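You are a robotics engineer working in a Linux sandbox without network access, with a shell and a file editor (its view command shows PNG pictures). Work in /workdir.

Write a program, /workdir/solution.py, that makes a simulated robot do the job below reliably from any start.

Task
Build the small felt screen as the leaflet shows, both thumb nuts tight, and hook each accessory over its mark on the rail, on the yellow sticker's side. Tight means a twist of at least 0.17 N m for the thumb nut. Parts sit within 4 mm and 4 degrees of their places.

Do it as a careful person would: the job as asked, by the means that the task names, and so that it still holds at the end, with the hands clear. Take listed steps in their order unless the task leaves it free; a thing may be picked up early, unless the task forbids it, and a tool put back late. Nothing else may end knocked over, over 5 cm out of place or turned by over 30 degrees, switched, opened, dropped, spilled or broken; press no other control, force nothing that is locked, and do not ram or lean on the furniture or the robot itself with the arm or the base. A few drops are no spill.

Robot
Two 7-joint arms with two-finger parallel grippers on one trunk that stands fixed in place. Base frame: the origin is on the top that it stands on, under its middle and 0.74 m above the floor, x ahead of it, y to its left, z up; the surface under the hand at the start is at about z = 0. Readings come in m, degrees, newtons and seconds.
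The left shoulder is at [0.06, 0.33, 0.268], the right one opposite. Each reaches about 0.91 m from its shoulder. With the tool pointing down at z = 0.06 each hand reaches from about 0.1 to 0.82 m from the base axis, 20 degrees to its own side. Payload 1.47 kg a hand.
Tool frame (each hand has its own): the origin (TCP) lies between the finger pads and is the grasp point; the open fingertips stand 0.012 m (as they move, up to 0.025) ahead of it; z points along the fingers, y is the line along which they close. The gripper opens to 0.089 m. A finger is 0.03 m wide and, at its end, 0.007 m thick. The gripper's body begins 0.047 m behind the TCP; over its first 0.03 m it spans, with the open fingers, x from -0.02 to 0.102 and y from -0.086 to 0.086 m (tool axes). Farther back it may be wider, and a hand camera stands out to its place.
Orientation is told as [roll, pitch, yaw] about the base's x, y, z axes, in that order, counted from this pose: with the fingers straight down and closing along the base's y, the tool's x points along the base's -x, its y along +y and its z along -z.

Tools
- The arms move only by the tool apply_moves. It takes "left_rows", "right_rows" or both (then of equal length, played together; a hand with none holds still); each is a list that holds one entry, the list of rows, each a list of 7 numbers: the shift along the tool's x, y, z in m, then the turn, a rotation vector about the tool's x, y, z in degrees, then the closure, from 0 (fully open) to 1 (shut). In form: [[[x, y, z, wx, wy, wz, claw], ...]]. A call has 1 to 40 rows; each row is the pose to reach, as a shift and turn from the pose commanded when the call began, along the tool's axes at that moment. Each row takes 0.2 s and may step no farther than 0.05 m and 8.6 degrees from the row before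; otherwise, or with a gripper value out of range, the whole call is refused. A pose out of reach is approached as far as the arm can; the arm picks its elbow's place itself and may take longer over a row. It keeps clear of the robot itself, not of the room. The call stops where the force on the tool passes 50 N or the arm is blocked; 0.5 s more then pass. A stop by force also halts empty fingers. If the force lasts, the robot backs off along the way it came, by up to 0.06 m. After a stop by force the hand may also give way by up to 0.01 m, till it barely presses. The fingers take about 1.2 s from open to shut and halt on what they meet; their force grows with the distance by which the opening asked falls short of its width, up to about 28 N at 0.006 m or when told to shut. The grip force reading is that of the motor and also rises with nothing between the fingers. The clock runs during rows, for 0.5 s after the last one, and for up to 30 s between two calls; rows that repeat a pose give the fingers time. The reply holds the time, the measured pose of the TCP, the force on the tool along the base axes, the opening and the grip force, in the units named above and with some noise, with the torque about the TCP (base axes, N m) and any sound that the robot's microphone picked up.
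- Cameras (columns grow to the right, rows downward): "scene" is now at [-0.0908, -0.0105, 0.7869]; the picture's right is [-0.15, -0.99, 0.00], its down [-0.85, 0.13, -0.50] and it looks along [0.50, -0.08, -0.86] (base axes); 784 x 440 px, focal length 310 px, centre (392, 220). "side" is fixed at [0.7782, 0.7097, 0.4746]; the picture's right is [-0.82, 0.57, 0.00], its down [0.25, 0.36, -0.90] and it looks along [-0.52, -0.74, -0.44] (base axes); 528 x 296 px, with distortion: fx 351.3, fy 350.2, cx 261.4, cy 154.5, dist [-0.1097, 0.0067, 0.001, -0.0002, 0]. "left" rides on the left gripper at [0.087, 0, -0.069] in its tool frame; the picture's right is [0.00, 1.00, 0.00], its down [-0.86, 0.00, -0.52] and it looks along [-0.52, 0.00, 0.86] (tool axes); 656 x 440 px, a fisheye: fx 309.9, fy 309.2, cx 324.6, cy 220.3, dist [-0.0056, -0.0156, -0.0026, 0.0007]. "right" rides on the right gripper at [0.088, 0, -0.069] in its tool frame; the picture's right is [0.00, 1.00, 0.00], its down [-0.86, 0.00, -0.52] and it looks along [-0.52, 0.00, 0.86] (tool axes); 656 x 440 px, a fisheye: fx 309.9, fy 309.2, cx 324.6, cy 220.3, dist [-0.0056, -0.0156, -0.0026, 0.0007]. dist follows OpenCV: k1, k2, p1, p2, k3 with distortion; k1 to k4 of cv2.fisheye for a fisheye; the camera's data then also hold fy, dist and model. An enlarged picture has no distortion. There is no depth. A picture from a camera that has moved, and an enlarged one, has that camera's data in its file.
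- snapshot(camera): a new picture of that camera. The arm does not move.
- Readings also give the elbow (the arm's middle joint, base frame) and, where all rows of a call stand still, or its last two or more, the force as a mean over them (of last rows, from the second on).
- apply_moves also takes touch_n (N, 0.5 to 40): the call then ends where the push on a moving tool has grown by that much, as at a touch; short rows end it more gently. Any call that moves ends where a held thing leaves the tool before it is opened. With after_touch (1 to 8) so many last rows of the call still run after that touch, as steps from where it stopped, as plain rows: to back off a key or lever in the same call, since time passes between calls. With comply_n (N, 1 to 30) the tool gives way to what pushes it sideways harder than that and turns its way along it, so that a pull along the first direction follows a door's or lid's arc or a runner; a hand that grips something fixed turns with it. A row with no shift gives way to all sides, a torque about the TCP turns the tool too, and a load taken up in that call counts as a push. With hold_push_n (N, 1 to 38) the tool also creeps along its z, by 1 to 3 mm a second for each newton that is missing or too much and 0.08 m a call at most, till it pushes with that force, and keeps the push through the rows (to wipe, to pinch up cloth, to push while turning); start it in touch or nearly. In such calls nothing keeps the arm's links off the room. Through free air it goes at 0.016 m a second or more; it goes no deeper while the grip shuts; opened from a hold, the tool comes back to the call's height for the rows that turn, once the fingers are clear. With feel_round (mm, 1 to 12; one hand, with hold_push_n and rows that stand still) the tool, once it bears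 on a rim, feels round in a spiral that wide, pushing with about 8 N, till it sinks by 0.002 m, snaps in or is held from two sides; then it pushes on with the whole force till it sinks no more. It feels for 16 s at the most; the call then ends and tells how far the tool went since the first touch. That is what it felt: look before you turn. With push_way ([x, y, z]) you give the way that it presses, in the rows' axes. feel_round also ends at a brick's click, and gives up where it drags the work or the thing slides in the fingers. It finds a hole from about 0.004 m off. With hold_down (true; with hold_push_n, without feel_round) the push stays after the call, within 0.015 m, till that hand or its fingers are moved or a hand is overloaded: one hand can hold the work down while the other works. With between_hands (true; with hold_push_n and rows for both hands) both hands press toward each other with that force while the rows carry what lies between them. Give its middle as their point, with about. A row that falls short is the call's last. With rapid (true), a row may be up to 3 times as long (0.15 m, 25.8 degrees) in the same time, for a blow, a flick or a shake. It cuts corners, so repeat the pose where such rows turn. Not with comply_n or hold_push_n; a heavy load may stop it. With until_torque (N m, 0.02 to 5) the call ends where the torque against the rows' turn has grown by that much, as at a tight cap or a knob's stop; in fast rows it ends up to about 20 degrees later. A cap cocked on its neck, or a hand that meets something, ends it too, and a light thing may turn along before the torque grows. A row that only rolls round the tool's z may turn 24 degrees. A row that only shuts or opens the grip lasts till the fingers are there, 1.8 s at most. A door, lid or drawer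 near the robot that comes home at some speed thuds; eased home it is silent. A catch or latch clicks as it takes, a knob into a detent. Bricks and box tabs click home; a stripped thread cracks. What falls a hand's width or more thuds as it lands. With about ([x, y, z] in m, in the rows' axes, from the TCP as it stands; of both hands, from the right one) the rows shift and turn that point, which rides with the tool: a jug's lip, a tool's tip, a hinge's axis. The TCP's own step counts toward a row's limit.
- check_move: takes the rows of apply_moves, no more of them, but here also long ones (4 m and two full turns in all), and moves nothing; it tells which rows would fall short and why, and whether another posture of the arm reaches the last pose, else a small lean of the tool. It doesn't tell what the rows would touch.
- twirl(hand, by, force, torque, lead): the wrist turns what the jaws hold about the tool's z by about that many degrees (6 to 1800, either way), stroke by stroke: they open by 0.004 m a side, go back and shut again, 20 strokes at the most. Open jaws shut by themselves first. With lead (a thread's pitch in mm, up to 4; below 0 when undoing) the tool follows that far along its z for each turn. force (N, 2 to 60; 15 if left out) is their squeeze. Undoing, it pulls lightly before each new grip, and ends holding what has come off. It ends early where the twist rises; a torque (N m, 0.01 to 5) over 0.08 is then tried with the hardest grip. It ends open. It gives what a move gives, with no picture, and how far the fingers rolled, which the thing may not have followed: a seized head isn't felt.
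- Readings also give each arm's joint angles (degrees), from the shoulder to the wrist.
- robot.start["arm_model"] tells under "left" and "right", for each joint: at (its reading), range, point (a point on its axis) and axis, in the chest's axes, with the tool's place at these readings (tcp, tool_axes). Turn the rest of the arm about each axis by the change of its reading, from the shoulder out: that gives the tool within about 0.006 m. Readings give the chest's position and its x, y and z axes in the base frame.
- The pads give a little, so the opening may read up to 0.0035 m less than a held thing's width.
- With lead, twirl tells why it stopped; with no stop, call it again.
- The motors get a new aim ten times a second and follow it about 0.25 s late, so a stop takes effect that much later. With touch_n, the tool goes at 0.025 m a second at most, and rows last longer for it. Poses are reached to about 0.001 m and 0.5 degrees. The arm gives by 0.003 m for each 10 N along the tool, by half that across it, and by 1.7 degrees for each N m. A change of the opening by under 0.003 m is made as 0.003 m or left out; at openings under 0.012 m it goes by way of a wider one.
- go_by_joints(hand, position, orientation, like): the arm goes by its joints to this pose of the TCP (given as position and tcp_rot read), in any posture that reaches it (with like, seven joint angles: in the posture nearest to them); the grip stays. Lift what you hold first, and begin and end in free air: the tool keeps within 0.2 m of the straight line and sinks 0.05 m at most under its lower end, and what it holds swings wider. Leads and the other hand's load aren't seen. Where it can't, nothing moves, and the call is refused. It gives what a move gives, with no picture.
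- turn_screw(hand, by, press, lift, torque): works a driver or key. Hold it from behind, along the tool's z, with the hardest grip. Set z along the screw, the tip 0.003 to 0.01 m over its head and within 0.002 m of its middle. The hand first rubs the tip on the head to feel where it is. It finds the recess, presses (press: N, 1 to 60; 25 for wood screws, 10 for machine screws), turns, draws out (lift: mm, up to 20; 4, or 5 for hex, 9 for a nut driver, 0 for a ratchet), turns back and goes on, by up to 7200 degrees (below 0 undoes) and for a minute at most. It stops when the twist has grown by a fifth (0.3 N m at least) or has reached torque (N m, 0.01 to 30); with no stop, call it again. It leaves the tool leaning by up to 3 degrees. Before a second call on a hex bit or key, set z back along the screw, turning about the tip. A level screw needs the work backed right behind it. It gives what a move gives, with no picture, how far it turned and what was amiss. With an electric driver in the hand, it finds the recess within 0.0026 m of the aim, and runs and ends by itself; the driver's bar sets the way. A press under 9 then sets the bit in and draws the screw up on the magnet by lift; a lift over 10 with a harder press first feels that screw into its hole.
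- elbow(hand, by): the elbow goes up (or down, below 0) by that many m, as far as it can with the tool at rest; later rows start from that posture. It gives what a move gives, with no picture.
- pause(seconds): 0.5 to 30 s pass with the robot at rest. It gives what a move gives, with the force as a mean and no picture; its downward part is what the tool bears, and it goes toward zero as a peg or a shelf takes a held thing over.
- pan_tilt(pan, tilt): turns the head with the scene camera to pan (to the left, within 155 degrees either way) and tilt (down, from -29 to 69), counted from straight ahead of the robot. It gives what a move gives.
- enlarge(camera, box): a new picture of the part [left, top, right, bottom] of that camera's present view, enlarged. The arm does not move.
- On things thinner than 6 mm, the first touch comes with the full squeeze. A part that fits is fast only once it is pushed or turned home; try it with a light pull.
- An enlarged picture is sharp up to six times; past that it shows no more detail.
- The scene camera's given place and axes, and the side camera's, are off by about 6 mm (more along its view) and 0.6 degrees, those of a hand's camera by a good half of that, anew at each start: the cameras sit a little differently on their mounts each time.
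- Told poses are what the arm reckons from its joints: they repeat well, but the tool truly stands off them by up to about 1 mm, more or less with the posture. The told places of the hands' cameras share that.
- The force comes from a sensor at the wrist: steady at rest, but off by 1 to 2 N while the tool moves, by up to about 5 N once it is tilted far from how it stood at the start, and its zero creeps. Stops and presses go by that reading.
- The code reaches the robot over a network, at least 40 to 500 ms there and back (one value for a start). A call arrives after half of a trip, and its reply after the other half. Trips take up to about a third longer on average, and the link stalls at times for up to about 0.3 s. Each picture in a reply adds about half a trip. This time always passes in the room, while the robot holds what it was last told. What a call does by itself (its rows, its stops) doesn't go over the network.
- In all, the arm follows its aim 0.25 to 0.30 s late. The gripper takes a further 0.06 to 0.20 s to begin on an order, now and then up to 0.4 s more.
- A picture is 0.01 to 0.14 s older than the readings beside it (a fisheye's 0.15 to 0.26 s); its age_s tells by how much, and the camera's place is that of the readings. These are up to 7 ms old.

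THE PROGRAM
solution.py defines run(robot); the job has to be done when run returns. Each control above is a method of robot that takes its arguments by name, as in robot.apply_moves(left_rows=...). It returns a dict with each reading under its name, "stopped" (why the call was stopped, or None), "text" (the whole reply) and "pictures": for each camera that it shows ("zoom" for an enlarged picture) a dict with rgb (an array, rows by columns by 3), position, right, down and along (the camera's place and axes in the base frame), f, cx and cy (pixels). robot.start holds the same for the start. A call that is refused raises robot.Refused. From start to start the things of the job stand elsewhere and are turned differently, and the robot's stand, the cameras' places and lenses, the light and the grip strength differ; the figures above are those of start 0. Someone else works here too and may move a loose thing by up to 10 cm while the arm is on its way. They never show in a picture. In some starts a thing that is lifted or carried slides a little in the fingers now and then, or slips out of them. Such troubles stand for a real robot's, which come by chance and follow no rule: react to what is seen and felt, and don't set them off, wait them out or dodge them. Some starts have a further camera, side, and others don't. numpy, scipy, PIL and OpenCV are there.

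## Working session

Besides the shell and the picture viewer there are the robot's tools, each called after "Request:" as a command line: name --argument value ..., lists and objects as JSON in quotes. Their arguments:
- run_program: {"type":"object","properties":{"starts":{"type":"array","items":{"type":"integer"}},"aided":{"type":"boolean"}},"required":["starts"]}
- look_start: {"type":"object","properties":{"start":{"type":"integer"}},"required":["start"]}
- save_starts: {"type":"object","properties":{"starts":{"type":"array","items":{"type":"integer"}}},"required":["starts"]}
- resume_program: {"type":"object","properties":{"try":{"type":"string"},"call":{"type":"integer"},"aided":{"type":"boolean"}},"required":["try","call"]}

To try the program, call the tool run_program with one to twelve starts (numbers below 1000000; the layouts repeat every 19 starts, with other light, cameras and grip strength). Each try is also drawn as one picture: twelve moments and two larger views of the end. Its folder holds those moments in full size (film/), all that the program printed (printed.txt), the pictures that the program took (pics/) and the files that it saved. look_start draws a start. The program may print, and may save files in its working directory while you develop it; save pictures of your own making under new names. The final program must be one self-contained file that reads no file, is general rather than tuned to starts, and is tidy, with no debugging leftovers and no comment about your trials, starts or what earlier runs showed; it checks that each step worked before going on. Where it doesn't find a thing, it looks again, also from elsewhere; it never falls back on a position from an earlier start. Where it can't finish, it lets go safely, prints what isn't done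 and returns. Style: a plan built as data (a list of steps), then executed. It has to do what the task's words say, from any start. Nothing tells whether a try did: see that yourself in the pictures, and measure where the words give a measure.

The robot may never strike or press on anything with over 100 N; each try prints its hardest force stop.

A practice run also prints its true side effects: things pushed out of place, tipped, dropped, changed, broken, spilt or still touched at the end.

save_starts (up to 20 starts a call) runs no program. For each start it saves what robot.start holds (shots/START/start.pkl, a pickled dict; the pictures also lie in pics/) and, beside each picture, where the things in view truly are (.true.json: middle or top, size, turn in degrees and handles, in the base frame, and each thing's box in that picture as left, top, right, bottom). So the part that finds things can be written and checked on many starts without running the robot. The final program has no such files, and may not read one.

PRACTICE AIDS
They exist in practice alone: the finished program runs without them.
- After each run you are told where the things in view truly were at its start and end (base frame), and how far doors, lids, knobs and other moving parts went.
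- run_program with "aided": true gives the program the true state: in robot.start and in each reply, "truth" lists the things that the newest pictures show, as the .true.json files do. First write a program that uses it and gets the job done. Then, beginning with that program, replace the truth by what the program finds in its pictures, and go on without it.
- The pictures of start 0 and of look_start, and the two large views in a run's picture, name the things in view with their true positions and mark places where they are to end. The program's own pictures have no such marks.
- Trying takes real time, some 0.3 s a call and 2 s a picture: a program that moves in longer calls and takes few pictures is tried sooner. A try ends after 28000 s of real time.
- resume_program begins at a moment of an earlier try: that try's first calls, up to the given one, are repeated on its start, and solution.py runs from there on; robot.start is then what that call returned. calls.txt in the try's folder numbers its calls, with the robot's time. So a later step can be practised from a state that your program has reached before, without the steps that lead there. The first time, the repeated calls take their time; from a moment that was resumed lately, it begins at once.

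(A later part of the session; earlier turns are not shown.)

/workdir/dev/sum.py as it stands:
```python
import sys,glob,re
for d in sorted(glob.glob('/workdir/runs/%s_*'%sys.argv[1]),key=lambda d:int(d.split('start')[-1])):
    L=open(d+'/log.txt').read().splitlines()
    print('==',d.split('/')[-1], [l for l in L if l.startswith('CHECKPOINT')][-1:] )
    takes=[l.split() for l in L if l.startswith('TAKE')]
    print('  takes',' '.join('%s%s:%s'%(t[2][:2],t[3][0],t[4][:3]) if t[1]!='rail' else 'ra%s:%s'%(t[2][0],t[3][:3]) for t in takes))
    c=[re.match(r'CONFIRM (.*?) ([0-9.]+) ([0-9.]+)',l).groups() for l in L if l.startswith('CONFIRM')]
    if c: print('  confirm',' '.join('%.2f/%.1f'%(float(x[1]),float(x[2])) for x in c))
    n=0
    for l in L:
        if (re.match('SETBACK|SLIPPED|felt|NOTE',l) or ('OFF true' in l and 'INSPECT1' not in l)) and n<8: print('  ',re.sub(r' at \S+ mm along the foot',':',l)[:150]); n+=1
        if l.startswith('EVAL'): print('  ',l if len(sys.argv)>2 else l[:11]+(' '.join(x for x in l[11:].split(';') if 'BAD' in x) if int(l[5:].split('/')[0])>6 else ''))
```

```bash
cd /workdir; python3 dev/sum.py 041 2>&1 | grep -vE "takes|NOTE slide|NOTE perch" | cut -c1-170
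```

```text
== 041_start50 ['CHECKPOINT step10 call 1097']
  confirm 0.94/0.6 0.79/0.5 0.98/0.6 0.77/0.4 0.93/0.3 0.89/0.3 0.92/0.8 0.75/0.9 0.62/0.7 0.55/1.4 0.59/3.9 0.52/2.5
   felt [-0.0004, 0.0013, -0.0002]
   SLIPPED rail after 4.1 s (371.2 -11.6 193.6 | -0.22 -0.20 87.85) from (370.9 -11.8 0.5 | -0.02 -0.00 87.75)
   SETBACK rail: the rail slipped out of the fingers
   SETBACK headset hook: the left hand fell short (out of reach)
   SETBACK headset hook: the left hand fell short (out of reach)
   EVAL 10/11  BAD dish 6,0,-0 y1 t4
== 041_start53 ['CHECKPOINT step10 call 842']
  confirm 0.86/0.3 0.71/0.2 0.96/0.5 0.74/0.5 0.88/1.4 0.92/0.5 0.80/1.3 0.82/0.6 0.70/0.7 0.54/0.6 0.69/1.2
   last look 0.0609 (0.4 -0.2 0.0 | 0.00 0.00 0.02) OFF true-est -9.1 64.0 0.7 tilt 0/0.1
   SETBACK clip dish: the clip dish is not where it was
   EVAL 11/11 
== 041_start56 ['CHECKPOINT step10 call 808']
  confirm 0.92/0.3 0.62/0.3 0.96/1.1 0.71/0.4 0.95/0.4 0.84/0.8 0.69/0.3 0.70/1.6 0.74/1.1 0.74/1.0 0.64/0.8
   last look 0.0405 (0.1 -0.0 0.0 | -0.00 0.00 0.00) OFF true-est -87.1 -13.2 0.6 tilt 0/0.0
   SETBACK nut: the second nut is not where it was
   EVAL 11/11 
== 041_start57 ['CHECKPOINT step10 call 848']
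  confirm 0.78/0.6 0.63/0.2 0.94/0.4 0.75/1.3 0.93/0.2 0.72/0.4 0.76/0.5 0.76/0.6 0.69/0.4 0.84/0.7 0.53/0.3
   NOTE hop refused right (236.4 245.7 264.9 | 180.00 -18.00 -180.00)
   NOTE hop refused right (236.4 245.7 264.9 | 180.00 -18.00 -180.00)
   NOTE hop refused right (237.0 246.0 264.8 | 180.00 -18.00 -180.00)
   NOTE hop refused right (237.0 246.0 264.8 | 180.00 -18.00 -180.00)
   last look 0.0399 (0.0 -0.3 0.0 | 0.00 0.00 0.01) OFF true-est -37.0 38.1 -0.6 tilt 0/0.2
   SETBACK rail: the rail is not where it was
   EVAL 11/11 
== 041_start58 ['CHECKPOINT step10 call 822']
  confirm 0.84/0.7 0.66/0.6 0.79/0.6 0.77/0.1 0.86/0.7 0.84/0.6 0.68/0.7 0.59/0.2 0.64/0.4 0.63/0.6 0.63/1.5
   felt [-0.0014, 0.0006, -0.0001]
   last look 0.0282 (0.1 -0.0 -0.0 | 0.00 0.00 0.00) OFF true-est 53.6 -15.5 0.3 tilt 0/0.0
   SETBACK nut: the second nut is not where it was
   EVAL 11/11 
== 041_start59 ['CHECKPOINT step10 call 855']
  confirm 0.90/1.1 0.72/0.9 0.94/0.4 0.90/0.4 0.91/0.4 0.92/0.3 0.85/0.7 0.76/1.5 0.61/1.6 0.77/0.8 0.69/0.8
   NOTE hop refused right (182.2 178.9 297.9 | -180.00 0.00 -52.61)
   last look 0.93 (-0.0 -0.1 0.2 | -0.06 -0.02 -0.01) OFF true-est -0.3 0.2 2.7 tilt 0/0.3
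   last look 0.95 (0.2 0.2 -0.0 | 0.01 0.00 0.01) OFF true-est -1.4 0.4 3.1 tilt 0/0.3
   last look 0.94 (0.0 -0.8 0.1 | 0.01 0.00 -0.02) OFF true-est 1.1 -0.8 2.6 tilt 0/0.1
   last look 1.0 (0.0 -0.7 0.0 | 0.01 -0.00 -0.04) OFF true-est 0.3 -0.6 2.9 tilt 0/0.1
   SETBACK blue panel: the blue panel does not bear on the posts
   EVAL 11/11 
== 041_start60 ['CHECKPOINT step10 call 860']
  confirm 0.86/0.5 0.77/0.8 0.93/0.5 0.79/0.3 0.91/2.8 0.74/0.4 0.83/0.5 0.73/0.6 0.73/0.6 0.51/0.7 0.70/1.7
   INSPECT2 first nut 0.6 (141.8 286.7 0.2 | -0.01 0.01 0.00) OFF true-est 3.2 1.3 -0.0 tilt 0/0.0
   felt [-0.0005, 0.0013, -0.0004]
   EVAL 11/11 
== 041_start61 ['CHECKPOINT step10 call 946']
  confirm 0.89/1.1 0.85/0.8 0.97/0.7 0.60/0.5 0.88/0.6 0.81/0.7 0.78/0.9 0.75/1.4 0.73/0.4 0.45/0.9 0.69/0.9
   SLIPPED rail after 3.7 s (389.2 44.1 115.8 | 0.19 -0.28 -93.18) from (389.2 43.9 0.5 | -0.01 -0.08 -93.08)
   SETBACK rail: the rail slipped out of the fingers
   last look 0.0145 (-0.4 -0.0 -0.0 | 0.00 -0.00 0.00) OFF true-est -51.6 12.6 0.2 tilt 0/0.0
   SETBACK nut: the second nut is not where it was
   SLIPPED clip dish after 5.2 s (434.0 251.3 141.8 | 0.10 0.27 -81.98) from (428.2 436.5 -0.3 | 0.09 -0.03 -6.58)
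   SETBACK clip dish: the clip dish slipped out of the fingers
   EVAL 11/11 
== 041_start62 ['CHECKPOINT step10 call 779']
  confirm 0.84/0.7 0.86/0.8 0.88/0.6 0.65/0.3 0.84/0.2 0.86/0.6 0.72/0.5 0.78/0.9 0.68/0.7 0.81/0.4 0.51/0.8
   EVAL 11/11 
== 041_start71 ['CHECKPOINT step10 call 907']
  confirm 0.83/0.6 0.63/0.7 0.98/0.3 0.71/0.5 0.93/0.6 0.90/1.2 0.80/0.7 0.77/1.2 0.61/0.7 0.81/0.2 0.73/0.2
   felt [-0.0004, 0.0009, -0.0007]
   EVAL 11/11 
== 041_start73 ['CHECKPOINT step10 call 802']
  confirm 0.87/0.5 0.72/0.4 0.86/0.2 0.70/2.0 0.90/0.5 0.92/0.5 0.78/0.5 0.79/0.7 0.69/0.5 0.50/0.7 0.69/0.2
   EVAL 11/11 
== 041_start74 ['CHECKPOINT step10 call 836']
  confirm 0.92/0.6 0.93/0.9 0.95/0.5 0.78/0.2 0.92/0.6 0.91/0.6 0.80/0.4 0.71/1.0 0.76/1.4 0.80/0.5 0.68/1.4
   felt [-0.0014, -0.0006, -0.0007]
   felt [-0.0014, 0.0022, -0.001]
   felt [-0.0032, -0.0005, -0.0005]
   SETBACK post: the first post does not go in
   hold 0.55 (2.1 0.8 -0.0 | 0.39 -0.01 -0.38) sag 1.8 OFF true-est 2.7 -0.5 3.2 tilt 8/0.5
   hold 0.63 (1.4 0.1 0.0 | 0.00 -0.05 -0.06) sag 1.1 OFF true-est 0.7 -0.4 3.3 tilt 8/0.2
   felt [0.0001, -0.0012, -0.0001]
   felt [0.001, -0.0011, -0.0004]
   EVAL 11/11 
```

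View /workdir/runs/041_start59/film.png

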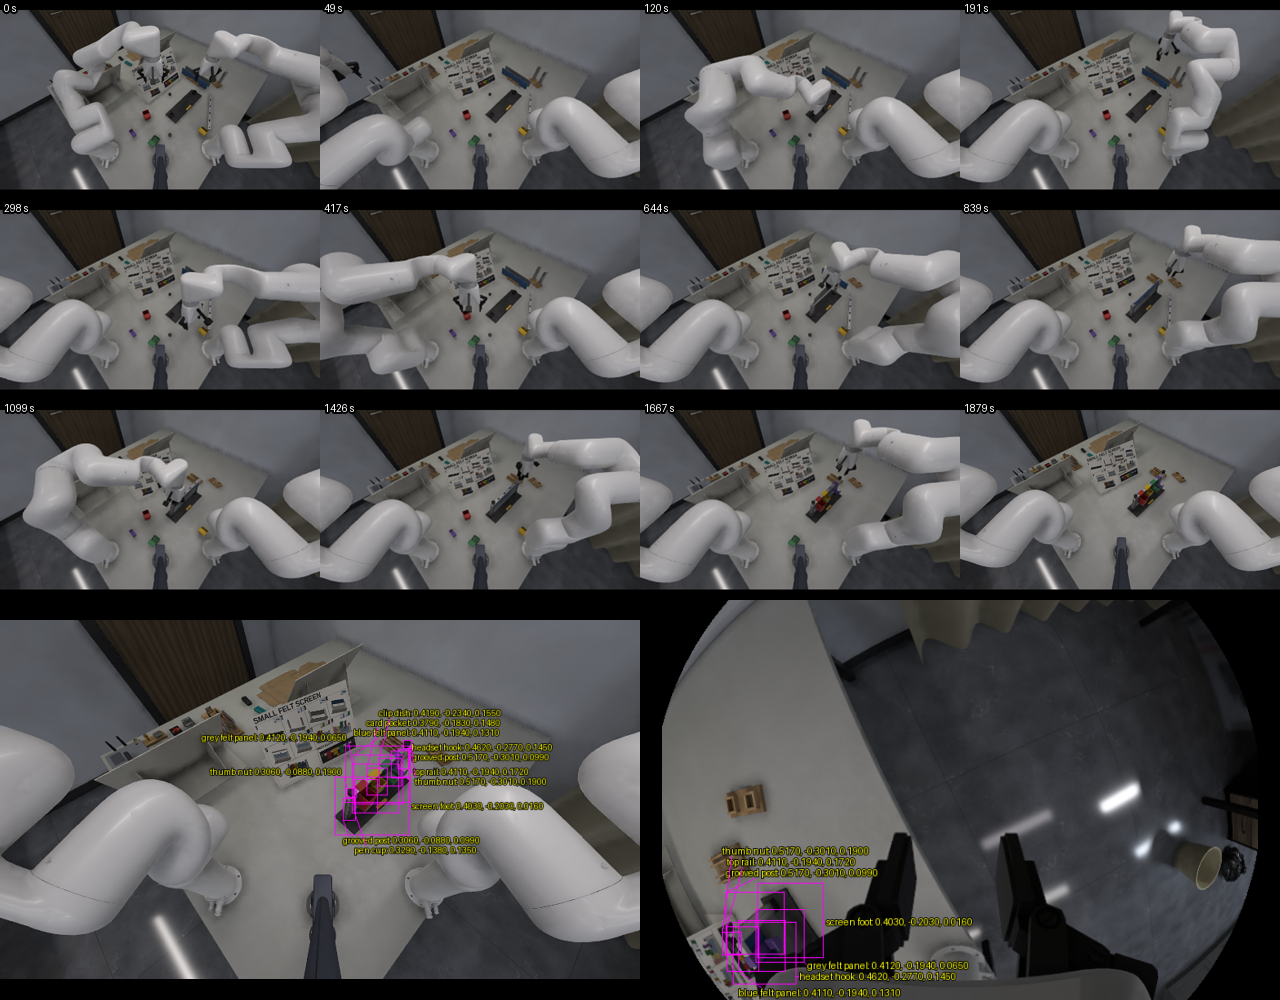

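```bash
cd /workdir; ls; wc -l dev/src/*.py; cat dev/resume.txt
```

```text
dev
pics
runs
shots
solution.py
start0
   107 dev/src/10_geometry.py
   283 dev/src/20_shapes.py
   322 dev/src/30_vision.py
   252 dev/src/40_motion.py
   155 dev/src/45_things.py
   353 dev/src/50_bench.py
   246 dev/src/60_hands.py
   422 dev/src/70_job.py
    29 dev/src/80_run.py
  2169 total
```

```bash
cd /workdir; cat dev/src/10_geometry.py dev/src/20_shapes.py
```

```text
"""Builds the small felt screen of the leaflet and hangs its four accessories on the rail.

The parts are found by matching their models to the pictures. The job is the list PLAN; each
step fetches one part, lines it up with its place by the hand's camera, sets it in by touch and
checks the result. Lengths are in m and angles in degrees, except where a name or a comment says mm.
"""
import collections
import copy
import functools
import itertools
from dataclasses import dataclass, replace

import cv2
import numpy as np
from scipy.spatial import ConvexHull, Delaunay
from scipy.spatial.transform import Rotation

MM = 0.001
FULL_OPENING = 0.0888


class Setback(Exception):
    """An attempt did not work out; the step may be tried again."""


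class Refusal(Setback):
    """The robot did not accept a call, and nothing moved."""


class Mishap(Setback):
    """A setback that came by chance and says nothing against the way that was chosen."""


# ---------------------------------------------------------------- poses (4 x 4 matrices)

def frame(x=0.0, y=0.0, z=0.0, yaw=0.0, pitch=0.0, roll=0.0):
    pose = np.eye(4)
    pose[:3, :3] = Rotation.from_euler("xyz", [roll, pitch, yaw], degrees=True).as_matrix()
    pose[:3, 3] = x, y, z
    return pose


def nudge(vector):
    """The pose of a shift and a rotation vector in radians."""
    pose = np.eye(4)
    pose[:3, :3] = cv2.Rodrigues(np.asarray(vector[3:6], float))[0]
    pose[:3, 3] = vector[:3]
    return pose


def as_vector(pose):
    return np.r_[pose[:3, 3], Rotation.from_matrix(pose[:3, :3]).as_rotvec()]


def inverse(pose):
    return np.linalg.inv(pose)


def carry(pose, points):
    return np.asarray(points, float) @ pose[:3, :3].T + pose[:3, 3]


def carry_all(poses, points):
    return points @ poses[:, :3, :3].transpose(0, 2, 1) + poses[:, None, :3, 3]


def shifted(pose, shift):
    moved = pose.copy()
    moved[:3, 3] += shift
    return moved


def raised(pose, height):
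    return shifted(pose, [0.0, 0.0, height])


def heading(pose):
    return np.degrees(np.arctan2(pose[1, 0], pose[0, 0]))


def tilt(pose):
    """The angle between the pose's z axis and straight up."""
    return np.degrees(np.arccos(np.clip(pose[2, 2], -1, 1)))


def level(pose, z=0.0):
    """The pose set upright at a height."""
    return frame(*pose[:2, 3], z, heading(pose))


def gap_between(a, b):
    """Distance and angle between two poses."""
    step = as_vector(inverse(a) @ b)
    return np.linalg.norm(step[:3]), np.degrees(np.linalg.norm(step[3:]))


def lengths(vectors):
    return np.linalg.norm(vectors, axis=-1)


def wrap(angle):
    return (angle + 180.0) % 360.0 - 180.0


FINGERS_DOWN = np.diag([-1.0, 1.0, -1.0, 1.0])


# ---------------------------------------------------------------- models of the parts

class Shape:
    """A rigid thing as boxes and upright cylinders, with the edges and colours that a camera sees.

    The building methods take mm.
    """

    def __init__(self, colour=None):
        self.colour = colour
        self.boxes = np.zeros((0, 2, 3))
        self.drums = []
        self.points = np.zeros((0, 3))
        self.tangents = np.zeros((0, 3))
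        self.labels = np.zeros(0, int)
        self.spots, self.marks = [], []
        self.members = [self]

    def add_edges(self, points, tangents, labels=0):
        """Points with the same label belong to one edge."""
        labels = np.broadcast_to(labels, len(points)) + self.labels.max(initial=0) + 1
        self.points = np.vstack([self.points, points])
        self.tangents = np.vstack([self.tangents, np.broadcast_to(tangents, np.shape(points))])
        self.labels = np.r_[self.labels, labels]

    def line(self, start, end):
        start, end = np.array(start, float), np.array(end, float)
        length = np.linalg.norm(end - start)
        count = int(np.clip(length / 3, 3, 36))
        share = np.linspace(0, 1, 2 * count + 1)[1::2, None] * 0.9 + 0.05
        self.add_edges((start + share * (end - start)) * MM, (end - start) / length, np.arange(count) // 18)

    def rectangle(self, xs, ys, z):
        for x in xs:
            self.line((x, ys[0], z), (x, ys[1], z))
        for y in ys:
            self.line((xs[0], y, z), (xs[1], y, z))

    def circle(self, x, y, z, radius, count=24):
        angle = np.linspace(0, 2 * np.pi, count, endpoint=False)
        ring = np.c_[np.cos(angle), np.sin(angle), 0 * angle]
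        self.add_edges((ring * radius + (x, y, z)) * MM, np.cross([0, 0, 1], ring), np.arange(count) * 4 // count)

    def box(self, xs, ys, zs, edges="top bottom sides", inset=0.15):
        """A solid; its edges are drawn in a little because they are rounded."""
        self.boxes = np.vstack([self.boxes, [np.array([xs, ys, zs]).T * MM]])
        xs, ys, zs = ((low + inset, high - inset) for low, high in (xs, ys, zs))
        if "top" in edges:
            self.rectangle(xs, ys, zs[1])
        if "bottom" in edges:
            self.rectangle(xs, ys, zs[0])
        if "sides" in edges:
            for x, y in itertools.product(xs, ys):
                self.line((x, y, zs[0]), (x, y, zs[1]))

    def drum(self, radius, low, high):
        self.drums.append((0.0, 0.0, low * MM, high * MM, radius * MM))

    def paint(self, colour, xs, ys, zs):
        self.spots += [(colour, np.array(spot) * MM) for spot in itertools.product(xs, ys, zs)]

    def spots_at(self, pose):
        """The colours and places of the spots; marks show only while the top is up."""
        return self.marks + self.spots if tilt(pose) < 40 else self.spots

    def include(self, other, pose):
        """Adds another shape; one with solids may be turned by quarter turns only."""
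        self.add_edges(carry(pose, other.points), other.tangents @ pose[:3, :3].T, other.labels)
        self.spots += [(colour, carry(pose, spot)) for colour, spot in other.spots]
        self.boxes = np.vstack([self.boxes, np.sort(carry(pose, other.boxes), axis=1)])
        self.drums += [(*carry(pose, (x, y, low)), carry(pose, (x, y, high))[2], radius)
                       for x, y, low, high, radius in other.drums]
        self.members += other.members

    def above(self, height):
        """The same shape without the edges below a height (m)."""
        upper, keep = copy.copy(self), self.points[:, 2] > height
        upper.points, upper.tangents, upper.labels = self.points[keep], self.tangents[keep], self.labels[keep]
        return upper

    def solids(self):
        """All solids as boxes."""
        drums = [[(x - r, y - r, low), (x + r, y + r, high)] for x, y, low, high, r in self.drums]
        return np.array([*self.boxes, *drums]).reshape(-1, 2, 3)

    def corners(self):
        return np.array([c for box in self.solids() for c in itertools.product(*box.T)])

    def middle(self):
        return (self.corners().min(0) + self.corners().max(0)) / 2

    def skin(self):
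        """Points all over the solids' faces."""
        grids = []
        for low, high in self.solids():
            ticks = [np.linspace(a, b, int((b - a) / (11 * MM)) + 2) for a, b in zip(low, high)]
            grid = np.array(list(itertools.product(*ticks)))
            grids.append(grid[((grid == low) | (grid == high)).any(1)])
        return np.vstack(grids)

    def hides(self, points, eye, grow=-0.45 * MM):
        """Which of the points this shape covers from the eye; all in the shape's axes."""
        ray = eye - points
        ray[np.abs(ray) < 1e-9] = 1e-9
        hidden = np.zeros(len(points), bool)
        for low, high in self.boxes:
            a, b = (low - grow - points) / ray, (high + grow - points) / ray
            enter, leave = np.minimum(a, b).max(1), np.maximum(a, b).min(1)
            hidden |= (enter < leave) & (leave > 0) & (enter < 1)
        for x, y, low, high, radius in self.drums:
            a, b = (low - grow - points[:, 2]) / ray[:, 2], (high + grow - points[:, 2]) / ray[:, 2]
            enter, leave = np.maximum(np.minimum(a, b), 0), np.minimum(np.maximum(a, b), 1)
            start, way = points[:, :2] - (x, y), ray[:, :2]
            nearest = np.clip(-(start * way).sum(1) / (way ** 2).sum(1), enter, leave)
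            hidden |= (enter < leave) & (lengths(start + nearest[:, None] * way) < radius + grow)
        return hidden

    def edges_from(self, eye):
        """Points, tangents and labels of the edges that show from the eye."""
        points, tangents, labels = [self.points], [self.tangents], [self.labels]
        for x, y, low, high, radius in self.drums:
            distance = np.hypot(eye[0] - x, eye[1] - y)
            for side in (-1, 1) if distance > 3 * radius else ():
                angle = np.arctan2(eye[1] - y, eye[0] - x) + side * np.arccos(radius / distance)
                heights = np.linspace(low, high, 10)[1:-1]
                points.append([(x + radius * np.cos(angle), y + radius * np.sin(angle), z) for z in heights])
                tangents.append([(0, 0, 1)] * len(heights))
                labels.append([labels[-1][-1] + 1] * len(heights))
        points, tangents, labels = np.vstack(points), np.vstack(tangents), np.concatenate(labels)
        shown = ~self.hides(points, eye)
        return points[shown], tangents[shown], labels[shown]


def span(middle, size):
    return middle - size / 2, middle + size / 2


def foot_shape():
    shape = Shape("dark")
    shape.box(span(0, 350), span(0, 105), (2, 10), "top bottom", 0.25)
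    for x in (-150, 150):
        for side in (-1, 1):
            shape.box(span(x + side * 15.25, 4), span(12.5, 28.5), (10, 32), "")
            shape.box(span(x, 34.5), span(12.5 + side * 12.25, 4), (10, 32), "")
        shape.rectangle(span(x, 27.4), span(12.5, 21.1), 31.7)
        shape.rectangle(span(x, 33.9), span(12.5, 27.8), 31.7)
        shape.rectangle(span(x, 34.5), span(12.5, 28.5), 10.1)
    shape.rectangle((-30, 30), (-47.6, -33.3), 10.4)
    shape.paint("yellow", (0, -22, 22), (-40.5,), (10,))
    shape.paint("dark", (-165, 165, -110, 110, -50, 50), (44, -40), (10,))
    return shape


def post_shape():
    shape = Shape()
    for side in (-1, 1):
        shape.box(span(0, 26), span(side * 7.6, 4.8), (0, 155), inset=0.1)
    shape.box(span(0, 14), span(0, 10.4), (0, 155), "")
    for x, z in itertools.product((-6.9, 6.9), (0.1, 154.9)):
        shape.line((x, -5, z), (x, 5, z))
    shape.drum(3, 155, 177)
    shape.circle(0, 0, 177.9, 2.0, 10)
    shape.paint("edged", (0,), (0,), (150, 20, 85, 52, 118))
    shape.paint("plain", (-9, 9), (-7, 7), (150,))
    return shape


def panel_shape(colour, thickness=9):
    shape = Shape(colour if colour in HUES else None)
    shape.box(span(0, 284), span(0, thickness), (0, 66), inset=0.1)
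    shape.paint(colour, (0, -132, 132, -90, 90, -45, 45), (0,), (63, 35))
    return shape


def rail_shape():
    shape = Shape()
    shape.box(span(0, 330), span(0, 20), (0, 14), inset=0.25)
    for x, z in itertools.product((-150, 150), (0, 14)):
        shape.circle(x, 0, z, 4.25, 12)
    for x in (-96, -32, 32, 96):
        shape.rectangle(span(x, 16), span(0, 9), 14.1)
    shape.marks = [("dark" if x % 64 else "light", np.array([x, 0, 14]) * MM) for x in (32, 64, 0, -96, 96, -32)]
    shape.paint("edged", (160, -160, 0, 80, -80), (0,), (7,))
    shape.paint("light", (-125, -64, 125), (0,), (14,))
    return shape


def nut_shape():
    shape = Shape("dark")
    shape.drum(7.8, 0, 11)
    shape.drum(12.3, 11, 21.7)
    shape.circle(0, 0, 0.1, 7.8, 20)
    shape.circle(0, 0, 11.2, 12.2, 28)
    shape.circle(0, 0, 21.5, 12.2, 28)
    shape.paint("dark", (0, -6, 6), (0, -6, 6), (21,))
    return shape


def accessory_shape(colour, width, height, depth, rim):
    """The origin lies under the middle of the hook's gap, and y points to the hook's lip."""
    shape, xs, front = Shape(colour), span(0, width - 2 if rim else width), -13.9 - depth
    shape.box(xs, (-13.5, 13.5), (height - 3, height), "top", 0.2)
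    shape.box(xs, (-13.5, -10.5), (0, height - 3), "sides", 0.2)
    shape.box(xs, (10.5, 13.5), (height - 17, height - 3), "bottom sides", 0.2)
    for x in xs:
        shape.line((x * 0.99, -10, height - 2.8), (x * 0.99, 10, height - 2.8))
    if rim:
        shape.box(span(0, width), (front, -13.5), (0, rim), "top bottom")
        shape.rectangle(span(0, width - 4.6), (front + 2.3, -15.8), rim - 0.2)
        for x in span(0, width - 0.8):
            shape.line((x, front + 0.4, 0), (x, front + 0.4, rim))
    else:
        shape.box(span(0, width - 2), (front + 5.5, -13.5), (0, 5.5), "top bottom", 0.2)
        shape.box(xs, (front, front + 5.5), (0, 24.3), inset=0.2)
    across = (4 - width / 2, width / 2 - 4)
    shape.paint(colour, (0,), (0,), (height,))
    shape.paint(colour, across, (front + 4, -18), (rim or 6,))
    shape.paint(colour, across, (9, -9), (height,))
    shape.paint(colour, across, (front + 4, -15), (4,))
    return shape


def post_holder_shape():
    shape = Shape()
    shape.box(span(0, 60), span(0, 120), (0, 12), "top bottom")
    for y in (-35, 35):
        shape.rectangle(span(0, 39.7), span(y, 33.7), 27.85)
        for side in (-1, 1):
            shape.box(span(side * 17, 6), span(y, 34), (12, 28), "")
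            shape.box(span(0, 40), span(y + side * 14, 6), (12, 28), "")
    shape.paint("wood", (0,), (0,), (12,))
    shape.paint("wood", (-25, 25), (-54, 54, 0), (12,))
    return shape


def panel_holder_shape():
    shape = Shape()
    shape.box(span(0, 140), span(0, 80), (0, 12), "bottom")
    for y in (-33, -15, 15, 33):
        shape.box(span(0, 140), span(y, 8), (12, 28), "")
    return shape


def leaflet_shape():
    """The leaning sheet with its printed frames, on the steps of a solid wedge; y runs to its back."""
    shape, sheet = Shape(), Shape()
    sheet.rectangle((10, 192), (18, 75), 0)
    sheet.rectangle((-197, 0, 197), (10, 275), 0)
    sheet.rectangle((-197, 197), (98, 187), 0)
    for colour, x in (("green", 120), ("red", 52), ("yellow", 86), ("purple", 155)):
        sheet.paint(colour, (x,), (42,), (0,))
    sheet.paint("dark", (22, 180), (28,), (0,))
    sheet.paint("light", (-180, -20), (30, 80), (0,))
    shape.include(sheet, frame(0, -97.5 * MM, 0, roll=62))
    for low in range(0, 265, 22):
        shape.box(span(0, 420), (-96.5 + (low + 22) * 0.53, 96.5), (low, low + 22), "")
    return shape


def fingertip_reach(opening):
    """How far the fingertips stand ahead of the TCP."""
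    return np.sqrt(0.055 ** 2 - (opening / 2 - 0.009) ** 2) - 0.0298


@functools.lru_cache(None)
def gripper_shape(opening, camera=True):
    """The gripper in the tool's axes."""
    shape, tip, inner = Shape(), fingertip_reach(opening) / MM, opening / 2 / MM
    for side in (-1, 1):
        for half, ys, zs in ((16, (0, 7), (tip - 42, tip)), (10, (7, 13), (tip - 42, tip - 10)),
                             (16, (4, 18), (tip - 70, tip - 40)), (8, (18, 50 - inner / 6), (-85, tip - 50))):
            shape.box((-half, half), sorted(side * (inner + y) for y in ys), zs, "")
    shape.box((-26, 32), (-52, 52), (-85, -47), "")
    shape.box((-37, 37), (-52, 52), (-160, -85), "")
    shape.box((-57, -37), (-20, 20), (-122, -81), "")
    if camera:
        shape.box((37, 80), (-6, 6), (-128, -88), "")
        shape.box((77, 113), (-13, 13), (-101, -65), "")
    return shape
```

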